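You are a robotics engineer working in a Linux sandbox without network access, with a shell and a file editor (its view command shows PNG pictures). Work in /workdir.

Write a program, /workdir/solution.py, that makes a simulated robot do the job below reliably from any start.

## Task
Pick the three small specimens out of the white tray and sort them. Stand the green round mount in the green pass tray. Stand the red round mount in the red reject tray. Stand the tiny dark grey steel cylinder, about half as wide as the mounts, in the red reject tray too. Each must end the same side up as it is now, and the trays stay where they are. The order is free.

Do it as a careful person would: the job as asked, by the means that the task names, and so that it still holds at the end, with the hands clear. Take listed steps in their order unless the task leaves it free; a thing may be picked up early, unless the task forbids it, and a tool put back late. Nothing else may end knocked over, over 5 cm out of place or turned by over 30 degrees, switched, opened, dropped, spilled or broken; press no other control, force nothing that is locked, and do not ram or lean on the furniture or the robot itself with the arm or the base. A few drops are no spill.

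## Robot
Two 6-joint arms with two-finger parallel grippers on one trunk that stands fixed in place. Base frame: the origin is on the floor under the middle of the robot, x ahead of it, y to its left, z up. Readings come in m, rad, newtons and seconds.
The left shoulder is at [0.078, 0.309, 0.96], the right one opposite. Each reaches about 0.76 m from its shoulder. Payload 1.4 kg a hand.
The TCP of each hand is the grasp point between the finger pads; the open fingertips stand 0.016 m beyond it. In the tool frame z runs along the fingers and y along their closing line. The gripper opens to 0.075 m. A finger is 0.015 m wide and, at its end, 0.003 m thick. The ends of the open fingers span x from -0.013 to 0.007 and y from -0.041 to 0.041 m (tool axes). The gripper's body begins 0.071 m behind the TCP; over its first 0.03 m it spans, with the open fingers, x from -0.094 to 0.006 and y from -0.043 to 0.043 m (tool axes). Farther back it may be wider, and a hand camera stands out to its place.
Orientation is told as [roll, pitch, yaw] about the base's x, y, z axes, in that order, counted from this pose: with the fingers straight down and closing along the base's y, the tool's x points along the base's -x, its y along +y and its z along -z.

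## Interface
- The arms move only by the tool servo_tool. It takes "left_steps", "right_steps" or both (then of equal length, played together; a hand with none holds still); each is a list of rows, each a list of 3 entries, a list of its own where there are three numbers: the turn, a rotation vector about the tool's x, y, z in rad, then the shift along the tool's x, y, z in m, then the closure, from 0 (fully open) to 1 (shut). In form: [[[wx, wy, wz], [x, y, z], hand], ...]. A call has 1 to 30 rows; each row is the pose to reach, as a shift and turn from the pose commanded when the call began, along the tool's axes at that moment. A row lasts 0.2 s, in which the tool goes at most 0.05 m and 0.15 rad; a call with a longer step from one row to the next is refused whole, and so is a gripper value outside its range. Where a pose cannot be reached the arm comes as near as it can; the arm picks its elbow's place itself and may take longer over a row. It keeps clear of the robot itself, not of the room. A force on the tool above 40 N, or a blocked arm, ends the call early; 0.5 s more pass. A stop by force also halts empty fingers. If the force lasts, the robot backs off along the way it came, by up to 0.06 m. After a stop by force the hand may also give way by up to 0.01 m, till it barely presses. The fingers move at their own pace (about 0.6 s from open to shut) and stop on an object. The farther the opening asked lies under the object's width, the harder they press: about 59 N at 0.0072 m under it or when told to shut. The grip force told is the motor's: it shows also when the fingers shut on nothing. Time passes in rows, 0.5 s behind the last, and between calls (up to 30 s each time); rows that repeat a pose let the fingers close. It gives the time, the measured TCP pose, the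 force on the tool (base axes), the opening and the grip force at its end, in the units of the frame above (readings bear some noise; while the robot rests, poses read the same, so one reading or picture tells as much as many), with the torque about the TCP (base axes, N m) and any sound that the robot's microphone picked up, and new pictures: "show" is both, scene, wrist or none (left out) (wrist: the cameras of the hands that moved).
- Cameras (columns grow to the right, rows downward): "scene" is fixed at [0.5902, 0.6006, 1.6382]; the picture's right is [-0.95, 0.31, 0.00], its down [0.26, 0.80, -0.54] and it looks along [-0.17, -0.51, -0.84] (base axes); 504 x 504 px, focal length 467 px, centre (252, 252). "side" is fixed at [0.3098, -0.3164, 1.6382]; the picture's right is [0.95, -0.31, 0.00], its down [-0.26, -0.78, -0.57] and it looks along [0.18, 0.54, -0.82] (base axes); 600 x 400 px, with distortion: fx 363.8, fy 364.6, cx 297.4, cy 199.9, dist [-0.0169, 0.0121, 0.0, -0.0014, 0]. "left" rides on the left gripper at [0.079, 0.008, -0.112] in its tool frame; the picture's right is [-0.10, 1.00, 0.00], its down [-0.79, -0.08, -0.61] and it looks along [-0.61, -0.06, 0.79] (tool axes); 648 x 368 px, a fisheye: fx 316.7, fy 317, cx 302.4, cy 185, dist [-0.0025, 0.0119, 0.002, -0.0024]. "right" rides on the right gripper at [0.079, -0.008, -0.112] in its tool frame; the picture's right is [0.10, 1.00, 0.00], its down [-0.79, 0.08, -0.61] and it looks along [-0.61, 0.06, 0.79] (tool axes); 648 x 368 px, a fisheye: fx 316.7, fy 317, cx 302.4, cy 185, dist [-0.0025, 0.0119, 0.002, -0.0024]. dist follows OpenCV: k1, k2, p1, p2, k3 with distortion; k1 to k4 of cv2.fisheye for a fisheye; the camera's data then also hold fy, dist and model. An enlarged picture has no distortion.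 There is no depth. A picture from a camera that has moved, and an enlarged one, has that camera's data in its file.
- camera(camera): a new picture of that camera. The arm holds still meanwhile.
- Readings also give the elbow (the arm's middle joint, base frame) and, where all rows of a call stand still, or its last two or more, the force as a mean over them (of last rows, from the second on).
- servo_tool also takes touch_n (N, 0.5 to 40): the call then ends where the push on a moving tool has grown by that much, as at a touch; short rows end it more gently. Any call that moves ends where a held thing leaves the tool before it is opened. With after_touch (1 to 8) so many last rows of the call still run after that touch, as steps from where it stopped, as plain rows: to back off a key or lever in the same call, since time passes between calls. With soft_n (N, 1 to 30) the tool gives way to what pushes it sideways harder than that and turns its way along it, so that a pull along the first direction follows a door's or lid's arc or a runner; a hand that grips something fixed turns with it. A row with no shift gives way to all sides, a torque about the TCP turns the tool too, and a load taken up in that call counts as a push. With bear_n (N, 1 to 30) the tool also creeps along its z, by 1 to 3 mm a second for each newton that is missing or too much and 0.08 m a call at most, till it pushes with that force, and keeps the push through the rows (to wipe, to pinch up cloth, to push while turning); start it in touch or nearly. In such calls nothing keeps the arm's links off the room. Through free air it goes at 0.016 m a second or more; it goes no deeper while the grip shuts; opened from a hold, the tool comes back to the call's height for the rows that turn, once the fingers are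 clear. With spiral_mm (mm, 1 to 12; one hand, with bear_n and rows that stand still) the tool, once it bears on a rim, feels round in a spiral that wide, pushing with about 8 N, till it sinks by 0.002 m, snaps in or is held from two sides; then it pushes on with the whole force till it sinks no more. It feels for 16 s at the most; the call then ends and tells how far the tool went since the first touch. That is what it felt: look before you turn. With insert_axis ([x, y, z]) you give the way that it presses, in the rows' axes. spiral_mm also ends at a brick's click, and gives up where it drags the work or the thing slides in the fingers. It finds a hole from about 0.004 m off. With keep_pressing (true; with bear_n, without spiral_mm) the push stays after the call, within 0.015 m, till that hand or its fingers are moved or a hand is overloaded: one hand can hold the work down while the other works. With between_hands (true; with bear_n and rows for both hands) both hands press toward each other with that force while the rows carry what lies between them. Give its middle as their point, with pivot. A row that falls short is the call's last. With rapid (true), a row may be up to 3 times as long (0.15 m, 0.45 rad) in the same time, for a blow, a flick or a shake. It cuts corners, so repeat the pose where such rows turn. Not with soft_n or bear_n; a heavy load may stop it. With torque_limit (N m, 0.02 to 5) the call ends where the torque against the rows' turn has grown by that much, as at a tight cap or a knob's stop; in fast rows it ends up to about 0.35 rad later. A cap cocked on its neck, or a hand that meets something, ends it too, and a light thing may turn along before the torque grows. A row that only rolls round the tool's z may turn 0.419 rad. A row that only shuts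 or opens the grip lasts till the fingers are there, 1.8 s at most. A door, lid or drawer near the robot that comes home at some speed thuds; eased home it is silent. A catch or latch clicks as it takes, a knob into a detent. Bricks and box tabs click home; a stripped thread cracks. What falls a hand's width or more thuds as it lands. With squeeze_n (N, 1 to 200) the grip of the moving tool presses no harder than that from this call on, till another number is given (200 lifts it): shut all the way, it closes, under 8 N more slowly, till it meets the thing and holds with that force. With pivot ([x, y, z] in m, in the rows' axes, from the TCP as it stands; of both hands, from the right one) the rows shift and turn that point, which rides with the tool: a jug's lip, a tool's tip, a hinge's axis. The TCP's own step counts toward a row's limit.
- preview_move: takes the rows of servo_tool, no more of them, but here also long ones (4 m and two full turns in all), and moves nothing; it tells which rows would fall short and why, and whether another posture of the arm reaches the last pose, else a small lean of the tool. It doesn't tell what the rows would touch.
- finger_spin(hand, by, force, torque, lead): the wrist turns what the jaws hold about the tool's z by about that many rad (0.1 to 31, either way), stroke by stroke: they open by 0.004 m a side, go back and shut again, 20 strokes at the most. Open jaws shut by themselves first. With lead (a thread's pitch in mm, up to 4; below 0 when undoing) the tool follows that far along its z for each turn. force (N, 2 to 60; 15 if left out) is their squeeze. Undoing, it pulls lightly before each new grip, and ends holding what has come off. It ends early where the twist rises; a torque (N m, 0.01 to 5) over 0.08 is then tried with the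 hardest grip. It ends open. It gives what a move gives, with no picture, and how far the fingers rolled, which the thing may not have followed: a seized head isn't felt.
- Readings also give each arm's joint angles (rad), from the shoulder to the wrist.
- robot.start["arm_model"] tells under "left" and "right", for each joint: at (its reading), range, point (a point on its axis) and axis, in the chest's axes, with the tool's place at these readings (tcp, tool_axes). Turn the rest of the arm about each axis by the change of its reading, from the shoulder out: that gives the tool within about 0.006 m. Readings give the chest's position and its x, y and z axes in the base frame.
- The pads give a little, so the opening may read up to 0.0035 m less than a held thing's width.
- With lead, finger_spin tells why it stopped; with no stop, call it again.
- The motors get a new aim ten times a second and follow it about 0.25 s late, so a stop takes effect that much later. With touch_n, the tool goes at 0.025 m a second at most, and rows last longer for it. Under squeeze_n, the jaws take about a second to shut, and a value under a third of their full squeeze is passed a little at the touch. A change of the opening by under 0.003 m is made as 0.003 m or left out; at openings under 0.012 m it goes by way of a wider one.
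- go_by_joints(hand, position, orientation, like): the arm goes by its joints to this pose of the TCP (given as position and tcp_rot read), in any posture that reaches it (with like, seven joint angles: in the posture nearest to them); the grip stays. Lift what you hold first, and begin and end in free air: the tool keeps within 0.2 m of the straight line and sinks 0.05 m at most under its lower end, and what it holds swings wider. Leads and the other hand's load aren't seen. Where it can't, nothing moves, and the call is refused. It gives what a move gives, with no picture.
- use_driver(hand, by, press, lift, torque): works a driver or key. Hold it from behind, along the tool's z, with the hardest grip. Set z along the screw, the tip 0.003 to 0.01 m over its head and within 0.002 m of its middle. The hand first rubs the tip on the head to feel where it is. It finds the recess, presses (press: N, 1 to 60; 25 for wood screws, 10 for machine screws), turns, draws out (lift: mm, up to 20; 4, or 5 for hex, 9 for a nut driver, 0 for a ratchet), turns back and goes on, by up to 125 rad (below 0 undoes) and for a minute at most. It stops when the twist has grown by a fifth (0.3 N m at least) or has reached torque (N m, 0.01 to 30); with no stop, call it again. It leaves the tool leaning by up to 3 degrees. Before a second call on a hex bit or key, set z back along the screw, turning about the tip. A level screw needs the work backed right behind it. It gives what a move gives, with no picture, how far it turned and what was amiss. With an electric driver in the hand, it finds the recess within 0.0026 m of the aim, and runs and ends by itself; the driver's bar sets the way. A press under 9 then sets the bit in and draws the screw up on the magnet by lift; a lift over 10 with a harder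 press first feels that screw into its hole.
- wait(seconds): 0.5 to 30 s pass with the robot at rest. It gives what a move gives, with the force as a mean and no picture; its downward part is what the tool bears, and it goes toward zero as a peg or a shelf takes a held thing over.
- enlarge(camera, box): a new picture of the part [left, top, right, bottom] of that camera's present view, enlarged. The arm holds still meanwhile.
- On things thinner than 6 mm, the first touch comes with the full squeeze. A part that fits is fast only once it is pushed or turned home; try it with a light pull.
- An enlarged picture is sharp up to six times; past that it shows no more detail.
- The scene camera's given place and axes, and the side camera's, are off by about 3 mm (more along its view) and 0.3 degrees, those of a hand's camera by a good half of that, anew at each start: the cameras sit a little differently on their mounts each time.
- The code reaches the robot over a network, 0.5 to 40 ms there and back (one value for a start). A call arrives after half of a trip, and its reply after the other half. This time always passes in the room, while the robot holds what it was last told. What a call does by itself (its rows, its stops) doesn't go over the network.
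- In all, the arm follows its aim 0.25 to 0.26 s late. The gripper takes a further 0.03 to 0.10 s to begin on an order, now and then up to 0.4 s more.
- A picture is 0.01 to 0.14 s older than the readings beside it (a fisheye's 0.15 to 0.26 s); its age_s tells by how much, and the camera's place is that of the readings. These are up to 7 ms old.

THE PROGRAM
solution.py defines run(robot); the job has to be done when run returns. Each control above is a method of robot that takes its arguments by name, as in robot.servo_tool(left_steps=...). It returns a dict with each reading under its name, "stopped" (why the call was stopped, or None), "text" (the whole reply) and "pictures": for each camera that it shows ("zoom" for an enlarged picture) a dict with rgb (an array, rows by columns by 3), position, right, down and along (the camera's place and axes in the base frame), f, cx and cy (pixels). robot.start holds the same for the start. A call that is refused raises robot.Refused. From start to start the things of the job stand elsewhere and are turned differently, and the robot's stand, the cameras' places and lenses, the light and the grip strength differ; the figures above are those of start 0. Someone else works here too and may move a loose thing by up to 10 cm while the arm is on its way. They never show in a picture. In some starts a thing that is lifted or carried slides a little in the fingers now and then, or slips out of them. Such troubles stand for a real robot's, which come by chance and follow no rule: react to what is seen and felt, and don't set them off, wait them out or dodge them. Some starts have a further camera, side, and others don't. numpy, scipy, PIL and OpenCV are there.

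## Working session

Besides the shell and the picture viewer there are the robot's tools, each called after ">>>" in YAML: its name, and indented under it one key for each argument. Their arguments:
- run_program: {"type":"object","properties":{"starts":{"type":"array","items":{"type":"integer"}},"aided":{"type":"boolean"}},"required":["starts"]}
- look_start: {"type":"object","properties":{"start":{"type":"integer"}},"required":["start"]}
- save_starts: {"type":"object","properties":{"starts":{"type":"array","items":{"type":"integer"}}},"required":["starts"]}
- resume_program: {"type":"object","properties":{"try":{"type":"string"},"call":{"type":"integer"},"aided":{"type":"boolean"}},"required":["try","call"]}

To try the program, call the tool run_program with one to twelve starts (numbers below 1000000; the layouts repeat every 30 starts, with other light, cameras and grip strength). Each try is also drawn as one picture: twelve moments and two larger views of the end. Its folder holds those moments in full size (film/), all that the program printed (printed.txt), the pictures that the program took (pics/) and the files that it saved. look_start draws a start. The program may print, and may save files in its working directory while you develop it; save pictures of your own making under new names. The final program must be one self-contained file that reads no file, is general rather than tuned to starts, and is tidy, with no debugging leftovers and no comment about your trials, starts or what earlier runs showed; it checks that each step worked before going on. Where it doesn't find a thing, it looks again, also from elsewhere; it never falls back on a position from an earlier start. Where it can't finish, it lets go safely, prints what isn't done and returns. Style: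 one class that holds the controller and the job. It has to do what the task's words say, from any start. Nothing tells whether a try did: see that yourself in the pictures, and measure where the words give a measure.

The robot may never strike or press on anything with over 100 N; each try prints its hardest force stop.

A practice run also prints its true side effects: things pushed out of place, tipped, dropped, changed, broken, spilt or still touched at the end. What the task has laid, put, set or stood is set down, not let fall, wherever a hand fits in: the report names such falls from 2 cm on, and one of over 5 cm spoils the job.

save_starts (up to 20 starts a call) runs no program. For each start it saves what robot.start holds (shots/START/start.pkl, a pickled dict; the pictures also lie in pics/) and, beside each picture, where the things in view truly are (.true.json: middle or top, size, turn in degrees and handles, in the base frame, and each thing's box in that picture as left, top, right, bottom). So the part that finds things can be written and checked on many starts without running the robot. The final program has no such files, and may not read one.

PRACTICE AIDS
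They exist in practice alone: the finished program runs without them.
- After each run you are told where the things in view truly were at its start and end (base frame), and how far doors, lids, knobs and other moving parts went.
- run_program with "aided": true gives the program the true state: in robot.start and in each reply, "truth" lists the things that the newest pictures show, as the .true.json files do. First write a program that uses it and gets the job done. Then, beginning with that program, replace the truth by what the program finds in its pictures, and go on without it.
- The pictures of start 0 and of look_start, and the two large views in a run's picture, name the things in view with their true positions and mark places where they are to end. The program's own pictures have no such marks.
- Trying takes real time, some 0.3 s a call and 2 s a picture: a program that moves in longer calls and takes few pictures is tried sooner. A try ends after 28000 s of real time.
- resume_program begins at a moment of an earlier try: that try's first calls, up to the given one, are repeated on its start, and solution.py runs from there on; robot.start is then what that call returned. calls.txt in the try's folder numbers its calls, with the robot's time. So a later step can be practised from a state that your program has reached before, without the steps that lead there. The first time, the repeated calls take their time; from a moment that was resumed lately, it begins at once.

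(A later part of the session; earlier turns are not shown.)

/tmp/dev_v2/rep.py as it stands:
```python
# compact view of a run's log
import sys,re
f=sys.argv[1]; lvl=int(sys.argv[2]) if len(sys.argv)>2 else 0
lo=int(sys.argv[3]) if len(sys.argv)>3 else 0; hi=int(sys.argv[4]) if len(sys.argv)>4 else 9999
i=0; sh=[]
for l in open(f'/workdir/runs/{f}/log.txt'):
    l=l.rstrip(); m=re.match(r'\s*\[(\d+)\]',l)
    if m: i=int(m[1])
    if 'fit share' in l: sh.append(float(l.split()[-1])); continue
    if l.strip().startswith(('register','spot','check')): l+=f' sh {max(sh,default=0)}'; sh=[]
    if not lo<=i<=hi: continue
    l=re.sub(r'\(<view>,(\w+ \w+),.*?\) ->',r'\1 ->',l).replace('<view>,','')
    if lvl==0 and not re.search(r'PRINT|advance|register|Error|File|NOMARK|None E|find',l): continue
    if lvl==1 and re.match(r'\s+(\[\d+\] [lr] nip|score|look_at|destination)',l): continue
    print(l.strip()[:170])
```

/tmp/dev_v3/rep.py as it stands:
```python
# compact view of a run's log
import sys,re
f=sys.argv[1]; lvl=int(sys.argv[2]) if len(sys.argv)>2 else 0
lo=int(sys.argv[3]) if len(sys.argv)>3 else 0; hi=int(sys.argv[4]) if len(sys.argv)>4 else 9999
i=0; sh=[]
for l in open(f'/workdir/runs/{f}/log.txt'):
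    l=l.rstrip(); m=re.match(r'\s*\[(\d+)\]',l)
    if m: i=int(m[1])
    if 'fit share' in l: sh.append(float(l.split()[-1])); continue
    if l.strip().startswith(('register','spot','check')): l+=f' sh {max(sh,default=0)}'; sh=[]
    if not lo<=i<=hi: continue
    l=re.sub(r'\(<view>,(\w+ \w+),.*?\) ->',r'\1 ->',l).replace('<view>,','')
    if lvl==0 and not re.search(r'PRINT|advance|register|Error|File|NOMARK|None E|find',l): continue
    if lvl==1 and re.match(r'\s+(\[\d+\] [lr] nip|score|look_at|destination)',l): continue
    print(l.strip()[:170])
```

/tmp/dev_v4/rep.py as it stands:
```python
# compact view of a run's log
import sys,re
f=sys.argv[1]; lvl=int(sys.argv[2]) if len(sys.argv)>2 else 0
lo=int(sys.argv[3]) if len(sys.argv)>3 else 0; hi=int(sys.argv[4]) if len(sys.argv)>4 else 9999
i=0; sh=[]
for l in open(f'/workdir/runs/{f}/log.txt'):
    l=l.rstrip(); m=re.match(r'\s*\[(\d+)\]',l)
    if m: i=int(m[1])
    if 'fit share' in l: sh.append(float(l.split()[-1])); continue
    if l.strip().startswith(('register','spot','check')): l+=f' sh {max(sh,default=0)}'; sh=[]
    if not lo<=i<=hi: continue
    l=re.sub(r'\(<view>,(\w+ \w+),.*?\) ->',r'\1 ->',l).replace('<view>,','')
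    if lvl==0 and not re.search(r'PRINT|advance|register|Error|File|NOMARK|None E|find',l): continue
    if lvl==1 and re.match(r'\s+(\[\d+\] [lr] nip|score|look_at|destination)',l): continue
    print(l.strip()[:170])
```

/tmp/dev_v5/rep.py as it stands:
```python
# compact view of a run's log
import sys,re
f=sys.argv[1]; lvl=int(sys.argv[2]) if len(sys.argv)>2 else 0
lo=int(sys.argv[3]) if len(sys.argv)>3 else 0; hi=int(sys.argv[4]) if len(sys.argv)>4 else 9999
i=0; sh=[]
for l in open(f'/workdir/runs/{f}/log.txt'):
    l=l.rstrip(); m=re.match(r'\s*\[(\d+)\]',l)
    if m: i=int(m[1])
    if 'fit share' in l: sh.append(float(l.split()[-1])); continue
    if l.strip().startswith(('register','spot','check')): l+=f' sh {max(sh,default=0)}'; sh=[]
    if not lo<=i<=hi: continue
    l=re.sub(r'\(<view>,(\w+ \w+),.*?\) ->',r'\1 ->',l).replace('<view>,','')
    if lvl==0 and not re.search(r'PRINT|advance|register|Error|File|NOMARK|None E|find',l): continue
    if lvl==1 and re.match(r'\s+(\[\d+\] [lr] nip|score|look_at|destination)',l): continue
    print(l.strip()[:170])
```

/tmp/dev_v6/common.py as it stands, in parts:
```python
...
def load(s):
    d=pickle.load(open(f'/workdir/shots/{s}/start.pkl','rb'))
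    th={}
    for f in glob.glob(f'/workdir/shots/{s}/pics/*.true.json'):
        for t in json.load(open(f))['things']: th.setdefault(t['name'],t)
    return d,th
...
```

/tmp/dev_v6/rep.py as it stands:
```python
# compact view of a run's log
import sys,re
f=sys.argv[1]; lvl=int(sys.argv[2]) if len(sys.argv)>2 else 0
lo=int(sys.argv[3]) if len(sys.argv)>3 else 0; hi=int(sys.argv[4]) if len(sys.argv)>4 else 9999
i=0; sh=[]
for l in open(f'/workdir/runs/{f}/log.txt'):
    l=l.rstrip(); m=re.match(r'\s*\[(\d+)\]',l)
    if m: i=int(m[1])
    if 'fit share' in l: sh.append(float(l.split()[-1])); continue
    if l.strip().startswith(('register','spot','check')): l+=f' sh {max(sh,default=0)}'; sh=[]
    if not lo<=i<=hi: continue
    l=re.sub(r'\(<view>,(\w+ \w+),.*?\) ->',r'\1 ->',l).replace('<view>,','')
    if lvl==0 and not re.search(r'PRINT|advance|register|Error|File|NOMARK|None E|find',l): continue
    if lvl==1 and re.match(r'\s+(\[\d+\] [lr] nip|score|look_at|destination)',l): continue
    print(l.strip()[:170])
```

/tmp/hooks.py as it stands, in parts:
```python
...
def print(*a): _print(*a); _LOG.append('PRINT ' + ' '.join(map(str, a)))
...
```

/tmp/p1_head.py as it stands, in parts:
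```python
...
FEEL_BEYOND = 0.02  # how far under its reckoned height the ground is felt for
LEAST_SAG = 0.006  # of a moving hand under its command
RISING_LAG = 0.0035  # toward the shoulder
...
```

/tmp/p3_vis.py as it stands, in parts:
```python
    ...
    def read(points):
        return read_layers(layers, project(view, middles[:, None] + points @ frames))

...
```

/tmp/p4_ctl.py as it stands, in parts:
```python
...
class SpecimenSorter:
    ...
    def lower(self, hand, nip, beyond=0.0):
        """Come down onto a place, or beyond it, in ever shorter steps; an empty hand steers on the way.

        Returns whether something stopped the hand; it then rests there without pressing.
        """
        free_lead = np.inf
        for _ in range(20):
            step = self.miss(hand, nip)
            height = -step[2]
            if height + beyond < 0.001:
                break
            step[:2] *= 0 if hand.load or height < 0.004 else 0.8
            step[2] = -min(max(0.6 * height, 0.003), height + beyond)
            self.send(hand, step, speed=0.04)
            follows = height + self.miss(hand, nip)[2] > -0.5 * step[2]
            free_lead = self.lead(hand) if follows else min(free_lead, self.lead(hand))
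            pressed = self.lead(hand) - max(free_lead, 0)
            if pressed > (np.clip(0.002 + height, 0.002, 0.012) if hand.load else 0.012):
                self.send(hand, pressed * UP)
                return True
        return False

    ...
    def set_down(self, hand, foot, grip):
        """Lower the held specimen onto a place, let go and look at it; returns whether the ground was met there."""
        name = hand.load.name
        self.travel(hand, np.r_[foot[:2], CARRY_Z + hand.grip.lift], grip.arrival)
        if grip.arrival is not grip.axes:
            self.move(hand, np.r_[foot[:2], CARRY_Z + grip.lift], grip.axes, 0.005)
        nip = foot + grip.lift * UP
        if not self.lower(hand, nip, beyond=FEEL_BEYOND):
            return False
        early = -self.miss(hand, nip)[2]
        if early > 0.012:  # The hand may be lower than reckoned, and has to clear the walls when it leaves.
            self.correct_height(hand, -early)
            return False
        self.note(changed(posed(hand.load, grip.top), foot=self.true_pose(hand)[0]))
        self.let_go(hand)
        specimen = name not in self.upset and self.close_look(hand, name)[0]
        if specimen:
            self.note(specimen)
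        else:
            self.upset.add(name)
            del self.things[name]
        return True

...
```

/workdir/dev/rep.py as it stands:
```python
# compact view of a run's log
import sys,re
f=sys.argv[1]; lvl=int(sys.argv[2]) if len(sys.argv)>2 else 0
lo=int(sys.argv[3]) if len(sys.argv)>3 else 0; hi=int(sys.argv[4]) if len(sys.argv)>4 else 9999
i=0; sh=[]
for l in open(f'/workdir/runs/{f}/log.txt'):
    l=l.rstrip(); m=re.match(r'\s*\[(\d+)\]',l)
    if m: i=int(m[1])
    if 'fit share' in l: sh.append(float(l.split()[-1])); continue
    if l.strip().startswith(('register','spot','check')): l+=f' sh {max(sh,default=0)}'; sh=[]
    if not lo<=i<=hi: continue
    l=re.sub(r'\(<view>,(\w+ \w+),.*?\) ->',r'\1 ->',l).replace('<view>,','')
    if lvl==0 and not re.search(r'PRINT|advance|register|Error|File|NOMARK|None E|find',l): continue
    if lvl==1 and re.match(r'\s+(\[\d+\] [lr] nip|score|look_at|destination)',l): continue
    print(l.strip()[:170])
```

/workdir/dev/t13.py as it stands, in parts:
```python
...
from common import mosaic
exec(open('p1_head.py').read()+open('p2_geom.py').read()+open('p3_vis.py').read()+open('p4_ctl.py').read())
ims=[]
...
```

```bash
cd /workdir/dev; python3 chk.py 022; python3 rep.py 022_start29 1 | grep -E "register|set_down|lower" | cut -c1-165; python3 - <<'E'
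import pickle
r=pickle.load(open('../runs/022_start29/rec.pkl','rb')); p=None
for i,(n,k,o) in enumerate(r):
    if isinstance(o,dict):
        for t in o.get('truth') or []:
            if t['name']=='red reject tray' and t['centre']!=p: p=t['centre']; print(i,p,t['yaw'])
E
```

```text
022_start29 reg z [15, 0, 4, 2, -3, -1, 3, 2, -26] tilt 0.6 xy 2 mz [-3, 0, -2, 0, -3, 0]
     carry [44, 46, 36, 47, 41, 47, 26, 56, 36, 40, 45, 66, 45] top 66 trays 9.4 mm setdowns 6 picks 3
022_start34 reg z [3, 1, 2, -11, -2, -2, 8, 4, -23] tilt 7.7 xy 30 mz [-1, 0, -6, 0, -6, 0]
     carry [44, 29, 45, 46, 45, 42, 6, 37, 38, 39, 46, 70, 50] top 70 trays 0.0 mm setdowns 6 picks 3
register (L,white tray) -> True E [0.0, 5.7, -1.4] d [-1.9, 7.8, -17.3] nip [355.5, 288.5, 877.3] was [1.6, -7.5, 15.4] 5.5 <white tray [449.4, 284.1, 800.0] 91  0.0
lower (L,[430.1, 231.8, 818.0]) -> False
lower (L,[430.0, 231.7, 806.5]) -> False
register (L,red tray) -> True E [3.8, 5.1, -1.8] d [3.8, 19.9, -16.5] nip [416.9, 83.4, 843.8] was [-2.4, 0.3, 0.1] 0.6 <red tray [444.2, 63.1, 800.0] 86  0.00> sh 0
[30] t38.2 set_down (L,[444.2, 83.1, 804.0],<grip 40 -0 0.0025 0.030>)
lower (L,[444.2, 83.1, 806.5]) -> True
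set_down (L,[444.2, 83.1, 804.0],<grip 40 -0 0.0025 0.030>) -> False
register (L,red tray) -> True E [3.8, 5.2, -1.6] d [1.4, 20.9, -16.9] nip [409.9, 85.6, 836.5] was [2.3, -0.9, 3.6] 0.2 <red tray [450.1, 58.8, 800.0] 83  0.00> sh 0
[39] t47.9 set_down (L,[440.1, 38.8, 804.0],<grip 40 -0 0.0025 0.030>)
lower (L,[440.1, 38.8, 806.5]) -> True
set_down (L,[440.1, 38.8, 804.0],<grip 40 -0 0.0025 0.030>) -> True
register (L,white tray) -> True E [0.5, 5.8, -1.8] d [-1.3, 7.7, -20.2] nip [358.0, 282.4, 890.9] was [-0.1, 0.6, 2.0] 0.2 <white tray [449.4, 284.0, 800.0] 91  0.00
lower (L,[423.9, 337.7, 828.0]) -> False
lower (L,[423.4, 338.4, 809.0]) -> False
register (L,green tray) -> True E [4.9, 3.5, -1.5] d [8.7, 22.5, -22.4] nip [437.4, -193.1, 853.4] was [-1.4, 1.3, -3.2] 0.6 <green tray [460.1, -213.6, 800.0] 143  
[71] t95.4 set_down (L,[440.1, -193.6, 804.0],<grip 46 -45 0.0050 0.044>)
lower (L,[440.1, -193.6, 809.0]) -> True
set_down (L,[440.1, -193.6, 804.0],<grip 46 -45 0.0050 0.044>) -> False
register (L,green tray) -> True E [5.2, 3.6, -1.6] d [7.6, 23.3, -22.1] nip [427.5, -188.8, 833.6] was [0.9, -0.2, -1.3] 0.4 <green tray [460.3, -212.1, 800.0] 143  
[80] t104.9 set_down (L,[440.3, -202.1, 804.0],<grip 46 -45 0.0050 0.044>)
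lower (L,[440.3, -202.1, 809.0]) -> True
set_down (L,[440.3, -202.1, 804.0],<grip 46 -45 0.0050 0.044>) -> True
register (L,white tray) -> True E [0.4, 5.8, -1.6] d [-1.1, 7.5, -20.1] nip [356.2, 283.8, 893.4] was [0.4, -1.1, 3.4] 0.1 <white tray [449.4, 283.8, 800.0] 91  0.00
lower (L,[479.7, 283.3, 828.0]) -> False
lower (L,[479.2, 282.9, 809.0]) -> False
register (L,red tray) -> True E [3.7, 5.1, -1.6] d [1.9, 20.2, -16.8] nip [417.9, 90.2, 843.6] was [0.5, 0.1, 2.5] 0.1 <red tray [450.4, 59.2, 800.0] 83  0.00> sh 0.
[114] t149.5 set_down (L,[450.4, 89.2, 804.0],<grip 40 -0 0.0050 0.044>)
lower (L,[450.4, 89.2, 809.0]) -> False
set_down (L,[450.4, 89.2, 804.0],<grip 40 -0 0.0050 0.044>) -> False
register (L,red tray) -> True E [3.4, 5.0, -2.0] d [2.2, 19.9, -18.7] nip [419.6, 90.4, 867.6] was [-0.7, 0.5, -26.0] 0.5 <red tray [450.9, 58.3, 800.0] 83  0.00> sh
[128] t163.0 set_down (L,[450.9, 88.3, 804.0],<grip 40 -0 0.0050 0.044>)
lower (L,[450.9, 88.3, 809.0]) -> True
set_down (L,[450.9, 88.3, 804.0],<grip 40 -0 0.0050 0.044>) -> True
0 [0.443, 0.061, 0.811] -95.0
33 [0.446, 0.058, 0.811] -96.0
34 [0.451, 0.056, 0.811] -97.0
```

```bash
cd /workdir/dev; python3 rep.py 022_start29 2 29 40 | cut -c1-150;  python3 rep.py 022_start34 2 76 105 | cut -c1-150
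```

```text
[29] pic {'camera': 'left'}
register (L,red tray) -> True E [3.8, 5.1, -1.8] d [3.8, 19.9, -16.5] nip [416.9, 83.4, 843.8] was [-2.4, 0.3, 0.1] 0.6 <red tray [444.2, 63.1, 800.0]
destination (L,<steel cylinder [430.0, 231.7, 804.0] 0  0.90 M+1>,<grip 40 -0 0.0025 0.030>) -> <choice [444.2, 83.1, 804.0] <grip 40 -0 0.0025 0.030>
[30] l nip [443.3, 83.4, 845.3] lag [-0.9, 0.3, 2.2] F [-2.2, 1.0, -0.2] gap 0.0147 28.0
[30] t38.2 set_down (L,[444.2, 83.1, 804.0],<grip 40 -0 0.0025 0.030>)
[31] l nip [444.6, 82.2, 831.5] lag [0.5, -0.9, 5.1] F [-0.2, -0.1, 1.7] gap 0.0147 27.6
[32] l nip [446.2, 80.2, 819.7] lag [1.8, -2.9, 8.3] F [-0.2, -0.5, 3.8] gap 0.0147 27.6
[33] l nip [451.1, 77.2, 818.8] lag [6.3, -5.5, 15.8] F [-2.1, 1.3, 6.2] gap 0.0147 26.8
[34] l nip [456.4, 74.6, 818.6] lag [11.0, -7.7, 23.4] F [-3.0, 1.6, 7.8] gap 0.0147 27.6
[35] l nip [455.6, 75.3, 820.0] lag [10.3, -7.2, 9.7] F [0.9, -1.4, -0.8] gap 0.0147 27.8
lower (L,[444.2, 83.1, 806.5]) -> True
set_down (L,[444.2, 83.1, 804.0],<grip 40 -0 0.0025 0.030>) -> False
[36] l nip [453.6, 76.6, 820.2] lag [-3.4, 2.1, -8.7] F [-1.4, 1.3, -1.8] gap 0.0147 27.2
[37] l nip [454.2, 76.5, 837.5] lag [-2.8, 2.1, -8.6] F [-0.5, 0.3, -2.7] gap 0.0147 27.4
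[38] l nip [412.2, 84.7, 840.0] lag [-1.4, 1.3, -4.5] F [3.7, -1.5, -0.7] gap 0.0147 27.5
[39] pic {'camera': 'left'}
register (L,red tray) -> True E [3.8, 5.2, -1.6] d [1.4, 20.9, -16.9] nip [409.9, 85.6, 836.5] was [2.3, -0.9, 3.6] 0.2 <red tray [450.1, 58.8, 800.0]
destination (L,<steel cylinder [430.0, 231.7, 804.0] 0  0.90 M+1>,<grip 40 -0 0.0025 0.030>) -> <choice [440.1, 38.8, 804.0] <grip 40 -0 0.0025 0.030>
[39] t47.9 set_down (L,[440.1, 38.8, 804.0],<grip 40 -0 0.0025 0.030>)
[40] l nip [439.5, 40.0, 844.8] lag [-0.5, 1.2, 1.6] F [-3.5, 3.1, 0.0] gap 0.0147 27.2
[77] r nip [445.9, -389.3, 848.2] lag [-3.5, 2.0, -1.0] F [-3.5, 1.9, 0.5] gap 0.0288 27.0
[78] r nip [475.2, -393.5, 846.5] lag [-2.1, -2.1, 0.6] F [-4.0, 0.5, -0.6] gap 0.0288 27.2
[79] pic {'camera': 'right'}
register (R,green tray) -> True E [-1.3, -6.1, -1.1] d [-5.0, -9.3, 15.7] nip [476.9, -395.5, 848.5] was [-1.7, 2.0, -2.1] 0.7 <green tray [505.8, -38
destination (R,<green mount [423.3, 124.2, 804.0] 0  0.89 M-1>,<grip 40 60 0.0050 0.044>) -> <choice [495.8, -388.6, 804.0] <grip 40 15 0.0050 0.044> 
[80] r nip [493.9, -389.2, 847.5] lag [-1.8, -0.6, 1.6] F [-3.2, 1.2, -0.7] gap 0.0285 26.2
[80] t114.2 set_down (R,[495.8, -388.6, 804.0],<grip 40 15 0.0050 0.044>)
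[81] r nip [495.8, -389.8, 836.3] lag [0.0, -1.1, 4.7] F [-0.2, -0.4, 0.9] gap 0.0285 26.0
[82] r nip [506.2, -391.9, 832.1] lag [10.4, -3.3, 15.8] F [-0.8, -0.1, 5.0] gap 0.0285 26.1
[83] r nip [518.2, -393.8, 832.5] lag [22.5, -5.3, 28.8] F [-1.5, 0.1, 7.2] gap 0.0285 25.9
[84] r nip [508.0, -391.4, 832.0] lag [12.2, -2.8, 5.3] F [-0.8, -0.3, -0.2] gap 0.0285 25.6
lower (R,[495.8, -388.6, 809.0]) -> True
set_down (R,[495.8, -388.6, 804.0],<grip 40 15 0.0050 0.044>) -> False
[85] r nip [506.8, -391.9, 823.6] lag [-4.3, 0.1, -8.9] F [-0.1, -0.2, -2.5] gap 0.0285 25.6
[86] r nip [507.4, -391.7, 840.1] lag [-3.7, 0.2, -8.7] F [0.2, -0.4, -2.6] gap 0.0285 25.7
[87] r nip [473.5, -385.9, 842.0] lag [-2.1, 2.5, -4.2] F [4.8, -0.7, -1.0] gap 0.0285 25.4
[88] pic {'camera': 'right'}
register (R,green tray) -> True E [-0.8, -5.2, -1.5] d [-4.2, -6.3, 16.6] nip [473.3, -383.2, 844.3] was [0.2, -2.7, -2.3] 1.1 <green tray [503.8, -38
destination (R,<green mount [423.3, 124.2, 804.0] 0  0.89 M-1>,<grip 40 60 0.0050 0.044>) -> <choice [493.8, -389.5, 804.0] <grip 40 15 0.0050 0.044> 
[88] t123.8 set_down (R,[493.8, -389.5, 804.0],<grip 40 15 0.0050 0.044>)
[89] r nip [489.6, -387.9, 845.6] lag [-4.0, 1.6, 0.0] F [-3.9, 1.4, 0.1] gap 0.0285 25.5
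[90] r nip [493.1, -389.1, 828.4] lag [-0.5, 0.4, 4.4] F [-0.7, 0.2, 0.8] gap 0.0285 26.8
[91] r nip [494.1, -389.3, 816.2] lag [0.5, 0.2, 3.8] F [1.3, 0.8, 0.9] gap 0.0285 25.3
[92] r nip [494.5, -389.2, 811.7] lag [0.9, 0.3, 3.6] F [0.0, 0.0, 1.4] gap 0.0285 25.9
[93] r nip [495.4, -389.5, 811.4] lag [1.8, 0.0, 6.1] F [0.4, 0.2, 2.9] gap 0.0285 25.7
[94] r nip [498.0, -390.8, 811.3] lag [4.4, -1.3, 8.8] F [0.3, 0.4, 3.3] gap 0.0285 25.0
[95] r nip [498.1, -390.8, 811.2] lag [4.4, -1.3, 3.5] F [-0.5, 0.0, 0.4] gap 0.0285 25.4
lower (R,[493.8, -389.5, 809.0]) -> True
[96] r nip [496.6, -390.2, 810.4] lag [3.0, -0.7, 2.9] F [-0.1, 0.6, 0.5] gap 0.0395 0.0
[97] r nip [497.8, -390.0, 832.3] lag [-2.1, 0.8, -8.0] F [-0.2, 0.7, -2.2] gap 0.0395 0.1
[98] r nip [498.1, -390.1, 843.9] lag [-1.8, 0.7, -8.0] F [0.7, -0.1, -1.4] gap 0.0395 0.0
[99] pic {'camera': 'right', 'box': [223, 0, 401, 178]}
spot green mount -> <green mount [496.7, -390.5, 804.0] 0  0.80 M-1> sh 0
set_down (R,[493.8, -389.5, 804.0],<grip 40 15 0.0050 0.044>) -> True
[99] t136.8 advance (red mount)
destination (L,<red mount [478.5, 68.3, 804.0] 0  0.89 M+1>,<grip 40 -0 0.0050 0.044>) -> <choice [468.3, -106.5, 804.0] <grip 40 -15 0.0050 0.044> 0.
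destination (R,<red mount [478.5, 68.3, 804.0] 0  0.89 M+1>,<grip 40 -0 0.0050 0.044>) -> <choice [468.3, -116.5, 804.0] <grip 40 -0 0.0050 0.044> 0.0
destination (R,<red mount [478.5, 68.3, 804.0] 0  0.89 M+1>,<grip 46 -0 0.0050 0.044>) -> <choice [468.3, -116.5, 804.0] <grip 46 -0 0.0050 0.044> 0.0
plan (red mount) -> (R,0.803)
[99] t136.8 look_at (R,<white tray [449.7, 68.9, 800.0] 90  0.00>,0.068)
[100] r nip [453.1, -391.3, 889.3] lag [3.8, -1.3, -1.9] F [2.9, -1.1, 0.2] gap 0.0395 0.1
[101] r nip [354.1, 67.5, 892.9] lag [-0.6, -1.4, 1.9] F [-2.2, -4.2, -0.4] gap 0.0395 0.1
[102] pic {'camera': 'right'}
register (R,white tray) -> True E [5.9, -3.9, -1.6] d [-16.1, 21.1, 5.2] nip [354.1, 67.6, 884.9] was [-0.1, -0.1, 8.0] 0.4 <white tray [449.6, 68.8, 
look_at (R,<white tray [449.7, 68.9, 800.0] 90  0.00>,0.068) -> <view>
spot red mount -> <red mount [478.1, 68.3, 803.3] 0  0.89 M+1> sh 0
destination (L,<red mount [478.1, 68.3, 804.0] 0  0.89 M+1>,<grip 40 -0 0.0050 0.044>) -> <choice [468.3, -106.5, 804.0] <grip 40 -15 0.0050 0.044> 0.
destination (R,<red mount [478.1, 68.3, 804.0] 0  0.89 M+1>,<grip 40 -0 0.0050 0.044>) -> <choice [468.3, -116.5, 804.0] <grip 40 -0 0.0050 0.044> 0.0
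destination (R,<red mount [478.1, 68.3, 804.0] 0  0.89 M+1>,<grip 46 -0 0.0050 0.044>) -> <choice [468.3, -116.5, 804.0] <grip 46 -0 0.0050 0.044> 0.0
plan (red mount) -> (R,0.803)
[103] r nip [355.0, 68.6, 885.0] lag [0.2, -0.4, 2.0] F [-1.5, -4.1, -1.4] gap 0.0445 0.1
[104] r nip [476.4, 68.8, 853.2] lag [-1.8, 0.4, 3.5] F [-1.4, -1.5, 0.9] gap 0.0445 0.2
[105] pic {'camera': 'right', 'box': [224, 0, 395, 171]}
spot red mount -> <red mount [477.6, 68.4, 798.5] 0  0.93 M+1> sh 0
measure (R,red mount) -> None E [5.3, -4.4, -1.6] d [-15.2, 16.8, 10.6] nip [476.4, 68.8, 858.8] was [0.0, 0.0, -5.5] 0.0
approach (R,red mount,0.803) -> <grip 46 -0 0.0050 0.044>
[105] t147.2 pick (R,red mount,<grip 46 -0 0.0050 0.044>)
```

```bash
cd /workdir/dev; cat > l1.py <<'E'
import re,glob,numpy as np
out={True:[],False:[]}
for f in sorted(glob.glob('../runs/01[3-79]*/log.txt')+glob.glob('../runs/02[01]*/log.txt')):
    S=[]
    for l in open(f):
        m=re.match(r'\s*\[(\d+)\] [lr] nip (\[.*?\]) lag (\[.*?\]) F .* gap (\S+) (\S+)',l)
        if m: S.append((int(m[1]),eval(m[2])[2],eval(m[3])[2],float(m[5])>10)); continue
        m=re.match(r'\s*lower \(\w,(\[.*?\]).* -> (\w+)',l)
        if m:
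            z=eval(m[1])[2]; T=S[:-1] if m[2]=='True' else S
            k=len(T)-1
            while k>0 and (T[k][1]-T[k][2])<(T[k-1][1]-T[k-1][2])-0.5 and T[k-1][1]-z<62 and T[k][0]==T[k-1][0]+1: k-=1
            free=np.inf
            for a,b in zip(T[k:],T[k+1:]):
                h=a[1]-z; step=(a[1]-a[2])-(b[1]-b[2]); follows=a[1]-b[1]>0.5*step
                free=b[2] if follows else min(free,b[2]); p=b[2]-max(free,0)
                if b[1]-z>7: out[b[3]].append((round(p,1),round(b[2],1),round(b[1]-z),round(step),f.split('/')[2],b[0]))
for k,v in out.items(): print(k,len(v),sorted(v)[::-1][:8]); print('  lead',sorted(v,key=lambda e:-e[1])[:6])
E
python3 l1.py
```

```text
Traceback (most recent call last):
  File "/workdir/dev/l1.py", line 7, in <module>
    if m: S.append((int(m[1]),eval(m[2])[2],eval(m[3])[2],float(m[5])>10)); continue
                                                          ~~~~~^^^^^^
ValueError: could not convert string to float: '0.0heard:'
```

```bash
cd /workdir/dev; sed -i 's/gap (\\S+) (\\S+)/gap (\\S+) ([-0-9.]+)/' l1.py; python3 l1.py
```

```text
True 281 [(22.7, 31.1, 20, 12, '019_start29', 66), (17.2, 27.0, 10, 6, '019_start28', 67), (14.8, 21.2, 9, 5, '020_start34', 71), (12.8, 18.4, 24, 15, '014_start48', 175), (11.3, 19.7, 20, 12, '019_start29', 65), (11.2, 21.0, 10, 6, '019_start28', 66), (10.2, 16.6, 9, 5, '020_start34', 70), (5.5, 15.3, 10, 6, '019_start28', 65)]
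  lead [(22.7, 31.1, 20, 12, '019_start29', 66), (17.2, 27.0, 10, 6, '019_start28', 67), (14.8, 21.2, 9, 5, '020_start34', 71), (11.2, 21.0, 10, 6, '019_start28', 66), (11.3, 19.7, 20, 12, '019_start29', 65), (12.8, 18.4, 24, 15, '014_start48', 175)]
False 76 [(3.4, 5.3, 31, 3, '017_start63', 209), (0.0, 9.4, 8, 11, '020_start61', 18), (0.0, 9.3, 8, 10, '014_start44', 96), (0.0, 9.0, 10, 8, '016_start64', 83), (0.0, 8.9, 7, 10, '015_start68', 46), (0.0, 8.1, 9, 11, '017_start66', 115), (0.0, 8.1, 8, 12, '015_start34', 47), (0.0, 8.1, 8, 11, '014_start44', 30)]
  lead [(0.0, 9.4, 8, 11, '020_start61', 18), (0.0, 9.3, 8, 10, '014_start44', 96), (0.0, 9.0, 10, 8, '016_start64', 83), (0.0, 8.9, 7, 10, '015_start68', 46), (0.0, 8.1, 8, 11, '014_start44', 30), (0.0, 8.1, 8, 12, '015_start34', 47)]
```

```bash
cd /workdir/dev; python3 rep.py 020_start34 2 50 77 | grep -v destination | cut -c1-170; python3 - <<'E'
import pickle
r=pickle.load(open('../runs/020_start34/rec.pkl','rb')); p=None
for i,(n,k,o) in enumerate(r[52:77],52):
    if isinstance(o,dict):
        for t in o.get('truth') or []:
            if t['name']=='etched resin mount': print(i,t['centre'],{k:v for k,v in t.items() if 'tilt' in k or 'foot' in k})
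E
```

```text
[50] pic {'camera': 'right', 'box': [211, 0, 382, 171]}
spot green mount -> <green mount [424.0, 122.4, 798.3] 0  0.88 M-1> sh 0
measure (R,green mount) -> None E [4.2, -3.6, -1.6] d [-14.6, 16.7, 12.8] nip [425.0, 122.4, 859.5] was [0.0, 0.0, -5.7] 0.0
approach (R,green mount,0.698) -> <grip 40 60 0.0050 0.038>
[50] t73.1 pick (R,green mount,<grip 40 60 0.0050 0.038>)
[51] r nip [425.8, 122.9, 845.6] lag [1.3, 1.5, 8.7] F [-0.5, -0.4, 1.8] gap 0.037 0.1
[52] r nip [424.6, 121.8, 834.7] lag [1.5, 0.7, 8.3] F [-0.8, 0.1, 1.8] gap 0.037 0.0
[53] r nip [424.2, 122.3, 829.7] lag [1.7, 0.8, 7.3] F [1.0, 0.7, 1.6] gap 0.037 0.2
[54] r nip [423.5, 122.0, 827.9] lag [1.0, 0.4, 7.2] F [0.0, 0.0, 1.7] gap 0.037 0.0
lower (R,[424.0, 122.4, 828.0]) -> False
[55] pic {'camera': 'right', 'box': [202, 6, 383, 187]}
spot green mount -> <green mount [424.0, 124.4, 803.3] 0  0.90 M-1> sh 0
measure (R,green mount) -> None E [4.2, -3.7, -1.6] d [-14.8, 16.6, 12.9] nip [423.5, 122.0, 828.0] was [0.0, 0.0, -0.0] 0.0
[56] r nip [424.6, 123.6, 817.6] lag [2.2, 0.9, 8.2] F [0.1, -0.3, 1.2] gap 0.037 0.0
[57] r nip [422.8, 123.1, 811.5] lag [1.3, 0.7, 7.2] F [-0.4, 0.4, 2.1] gap 0.037 0.0
[58] r nip [423.4, 123.9, 809.5] lag [1.9, 1.5, 7.7] F [0.9, 0.6, 2.4] gap 0.037 0.1
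lower (R,[423.5, 123.4, 809.0]) -> False
[59] r nip [422.5, 122.9, 806.8] lag [1.0, 0.5, 5.0] F [-2.2, -1.4, 1.6] gap 0.0288 26.7
[60] r nip [422.1, 121.6, 821.4] lag [-2.8, -3.9, -12.6] F [0.1, -1.2, -2.1] gap 0.0285 27.1
[61] r nip [421.8, 121.6, 839.1] lag [-3.2, -4.0, -13.4] F [-0.2, 0.0, -3.1] gap 0.0285 26.7
[61] t86.5 place (R)
[63] r nip [448.3, -389.7, 850.6] lag [-1.0, 1.5, 0.2] F [-3.9, 1.2, -1.1] gap 0.0285 27.0
[64] r nip [476.6, -390.9, 847.0] lag [-0.7, 0.3, 1.3] F [-4.3, 0.9, 1.1] gap 0.0285 26.5
[65] pic {'camera': 'right'}
register (R,green tray) -> True E [-1.1, -6.2, -1.0] d [-4.7, -9.2, 15.7] nip [478.7, -393.1, 848.8] was [-2.1, 2.1, -1.8] 1.0 <green tray [506.5, -389.8, 800.0] 128  0.0
[65] t95.3 set_down (R,[496.5, -389.8, 804.0],<grip 40 15 0.0050 0.044>)
[66] r nip [495.6, -389.9, 847.3] lag [-0.7, -0.0, 1.4] F [-7.0, 1.3, -0.2] gap 0.0285 26.9
[67] r nip [496.4, -390.3, 827.8] lag [-0.0, -0.4, 5.0] F [-0.4, -0.5, 1.0] gap 0.0285 26.5
[68] r nip [498.1, -390.6, 818.2] lag [1.7, -0.7, 6.4] F [-1.5, -0.6, 2.5] gap 0.0285 26.9
[69] r nip [501.6, -391.6, 818.4] lag [5.2, -1.7, 11.6] F [-1.1, -0.8, 2.9] gap 0.0285 26.5
[70] r nip [507.5, -393.3, 818.3] lag [11.1, -3.4, 16.6] F [-0.7, -0.8, 4.8] gap 0.0285 27.3
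[71] r nip [511.4, -393.7, 817.7] lag [15.0, -3.9, 21.2] F [-1.1, 0.3, 7.5] gap 0.0285 26.3
[72] r nip [510.4, -393.3, 817.5] lag [14.0, -3.5, 6.4] F [0.7, -0.8, 0.5] gap 0.0285 26.6
lower (R,[496.5, -389.8, 809.0]) -> True
[73] r nip [500.6, -391.3, 811.9] lag [4.1, -1.4, 1.8] F [0.0, -1.2, 0.2] gap 0.0395 0.2
[74] r nip [500.2, -390.9, 834.1] lag [-3.5, 1.0, -7.2] F [-0.2, -0.9, -2.9] gap 0.0395 0.0
[75] r nip [501.0, -391.1, 845.2] lag [-2.7, 0.8, -6.0] F [-0.4, -0.7, -2.5] gap 0.0395 0.0
[76] pic {'camera': 'right', 'box': [218, 0, 386, 168]}
spot green mount -> <green mount [511.1, -391.4, 802.7] 0  0.71 M-1> sh 0
set_down (R,[496.5, -389.8, 804.0],<grip 40 15 0.0050 0.044>) -> True
[76] t108.4 advance (red mount)
plan (red mount) -> (R,0.803)
[76] t108.4 look_at (R,<white tray [449.7, 69.0, 800.0] 90  0.00>,0.069)
[77] r nip [452.7, -391.7, 890.2] lag [3.4, -0.7, -0.8] F [4.0, -0.6, -0.7] gap 0.0395 0.1
52 [0.423, 0.119, 0.814] {'tilt': 0, 'foot_top_z': [0.804, 0.824]}
53 [0.423, 0.119, 0.814] {'tilt': 0, 'foot_top_z': [0.804, 0.824]}
54 [0.423, 0.119, 0.814] {'tilt': 0, 'foot_top_z': [0.804, 0.824]}
55 [0.423, 0.119, 0.814] {'tilt': 0, 'foot_top_z': [0.804, 0.824]}
56 [0.423, 0.119, 0.814] {'tilt': 0, 'foot_top_z': [0.804, 0.824]}
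57 [0.423, 0.119, 0.814] {'tilt': 0, 'foot_top_z': [0.804, 0.824]}
58 [0.423, 0.119, 0.814] {'tilt': 0, 'foot_top_z': [0.804, 0.824]}
59 [0.425, 0.118, 0.814] {'tilt': 0, 'foot_top_z': [0.804, 0.824]}
60 [0.424, 0.117, 0.816] {'tilt': 0, 'foot_top_z': [0.806, 0.826]}
61 [0.424, 0.117, 0.834] {'tilt': 0, 'foot_top_z': [0.824, 0.844]}
62 [0.437, -0.159, 0.843] {'tilt': 2, 'foot_top_z': [0.833, 0.854]}
63 [0.45, -0.389, 0.847] {'tilt': 2, 'foot_top_z': [0.837, 0.858]}
64 [0.479, -0.392, 0.844] {'tilt': 2, 'foot_top_z': [0.833, 0.855]}
65 [0.479, -0.392, 0.844] {'tilt': 2, 'foot_top_z': [0.833, 0.855]}
66 [0.495, -0.389, 0.844] {'tilt': 2, 'foot_top_z': [0.833, 0.854]}
67 [0.496, -0.389, 0.824] {'tilt': 2, 'foot_top_z': [0.813, 0.834]}
68 [0.497, -0.389, 0.814] {'tilt': 1, 'foot_top_z': [0.804, 0.825]}
69 [0.501, -0.391, 0.815] {'tilt': 2, 'foot_top_z': [0.804, 0.825]}
70 [0.507, -0.392, 0.815] {'tilt': 3, 'foot_top_z': [0.804, 0.826]}
71 [0.511, -0.393, 0.814] {'tilt': 2, 'foot_top_z': [0.804, 0.825]}
72 [0.51, -0.393, 0.814] {'tilt': 1, 'foot_top_z': [0.804, 0.825]}
73 [0.51, -0.392, 0.814] {'tilt': 0, 'foot_top_z': [0.804, 0.824]}
74 [0.509, -0.39, 0.814] {'tilt': 0, 'foot_top_z': [0.804, 0.824]}
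75 [0.509, -0.39, 0.814] {'tilt': 0, 'foot_top_z': [0.804, 0.824]}
76 [0.509, -0.39, 0.814] {'tilt': 0, 'foot_top_z': [0.804, 0.824]}
```

```bash
cd /workdir/dev; cat >> l1.py <<'E'
print(sorted(out[True])[::-1][8:24])
E
python3 l1.py | tail -1; python3 - <<'E'
import re,glob,numpy as np
# where contact came, and how far the hand slid, in each set-down
R=[]
for f in sorted(glob.glob('/workdir/runs/01[3-7]*/log.txt')+glob.glob('/workdir/runs/02[01]*/log.txt')):
    S=[]
    for l in open(f):
        m=re.match(r'\s*\[(\d+)\] [lr] nip (\[.*?\]) lag (\[.*?\]) F .* gap (\S+) ([-0-9.]+)',l)
        if m: S.append((int(m[1]),np.array(eval(m[2])),eval(m[3])[2],float(m[5])>10)); continue
        m=re.match(r'\s*lower \(\w,(\[.*?\]).* -> True',l)
        if m and S[-1][3]:
            p=np.array(eval(m[1])); R.append((S[-1][1][2]-p[2],np.linalg.norm((S[-2][1]-p)[:2]),f.split('/')[3],S[-1][0]))
z=np.array([r[0] for r in R]); d=np.array([r[1] for r in R]); print(len(R),np.percentile(z,[0,5,25,50,75,95,100]).round(1),np.percentile(d,[50,75,95,100]).round(1))
print([(round(a),round(b),c,i) for a,b,c,i in R if a>5 or b>8])
E
```

```text
[(5.2, 11.6, 9, 5, '020_start34', 69), (0.0, 9.8, 10, 12, '019_start28', 64), (0.0, 9.3, 22, 24, '016_start107', 60), (0.0, 9.3, 10, 11, '020_start7', 146), (0.0, 9.0, 22, 24, '021_start72', 71), (0.0, 8.8, 22, 24, '021_start58', 62), (0.0, 8.7, 21, 25, '017_start67', 229), (0.0, 8.6, 21, 25, '015_start77', 63), (0.0, 8.4, 21, 25, '019_start29', 64), (0.0, 8.4, 9, 12, '017_start69', 62), (0.0, 8.4, 8, 13, '016_start107', 61), (0.0, 8.3, 21, 25, '019_start28', 63), (0.0, 8.1, 21, 24, '017_start69', 61), (0.0, 8.0, 21, 24, '020_start28', 63), (0.0, 8.0, 21, 24, '016_start107', 92), (0.0, 8.0, 8, 13, '021_start72', 72)]
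133 [-10.3  -5.2  -2.5  -1.4  -0.4   2.7  24.1] [ 3.3  4.4  7.2 15.4]
[(-1, 9, '014_start38', 98), (24, 9, '014_start48', 176), (5, 13, '017_start66', 75), (8, 15, '020_start34', 72), (7, 8, '020_start7', 151)]
```

```bash
cd /workdir/dev; python3 - <<'E'
def sub(f,a,b,n=1):
    s=open(f).read(); assert s.count(a)==n,(f,a,s.count(a)); open(f,'w').write(s.replace(a,b))
f='p4_ctl.py'
sub(f,"if pressed > (np.clip(0.002 + height, 0.002, 0.012) if hand.load else 0.012):","if pressed > (0.002 + 0.15 * max(height, 0) if hand.load else 0.012):")
sub(f,"if early > 0.012:  # The hand","if early > MOST_SLIDE:  # The hand")
sub('p1_head.py','LEAST_SAG =','MOST_SLIDE = 0.015  # of a specimen in the fingers\nLEAST_SAG =')
E
./build.sh x_slip.py; awk 'length>120{print FILENAME": "FNR}' p?_*.py
```

```text
(no output)
```

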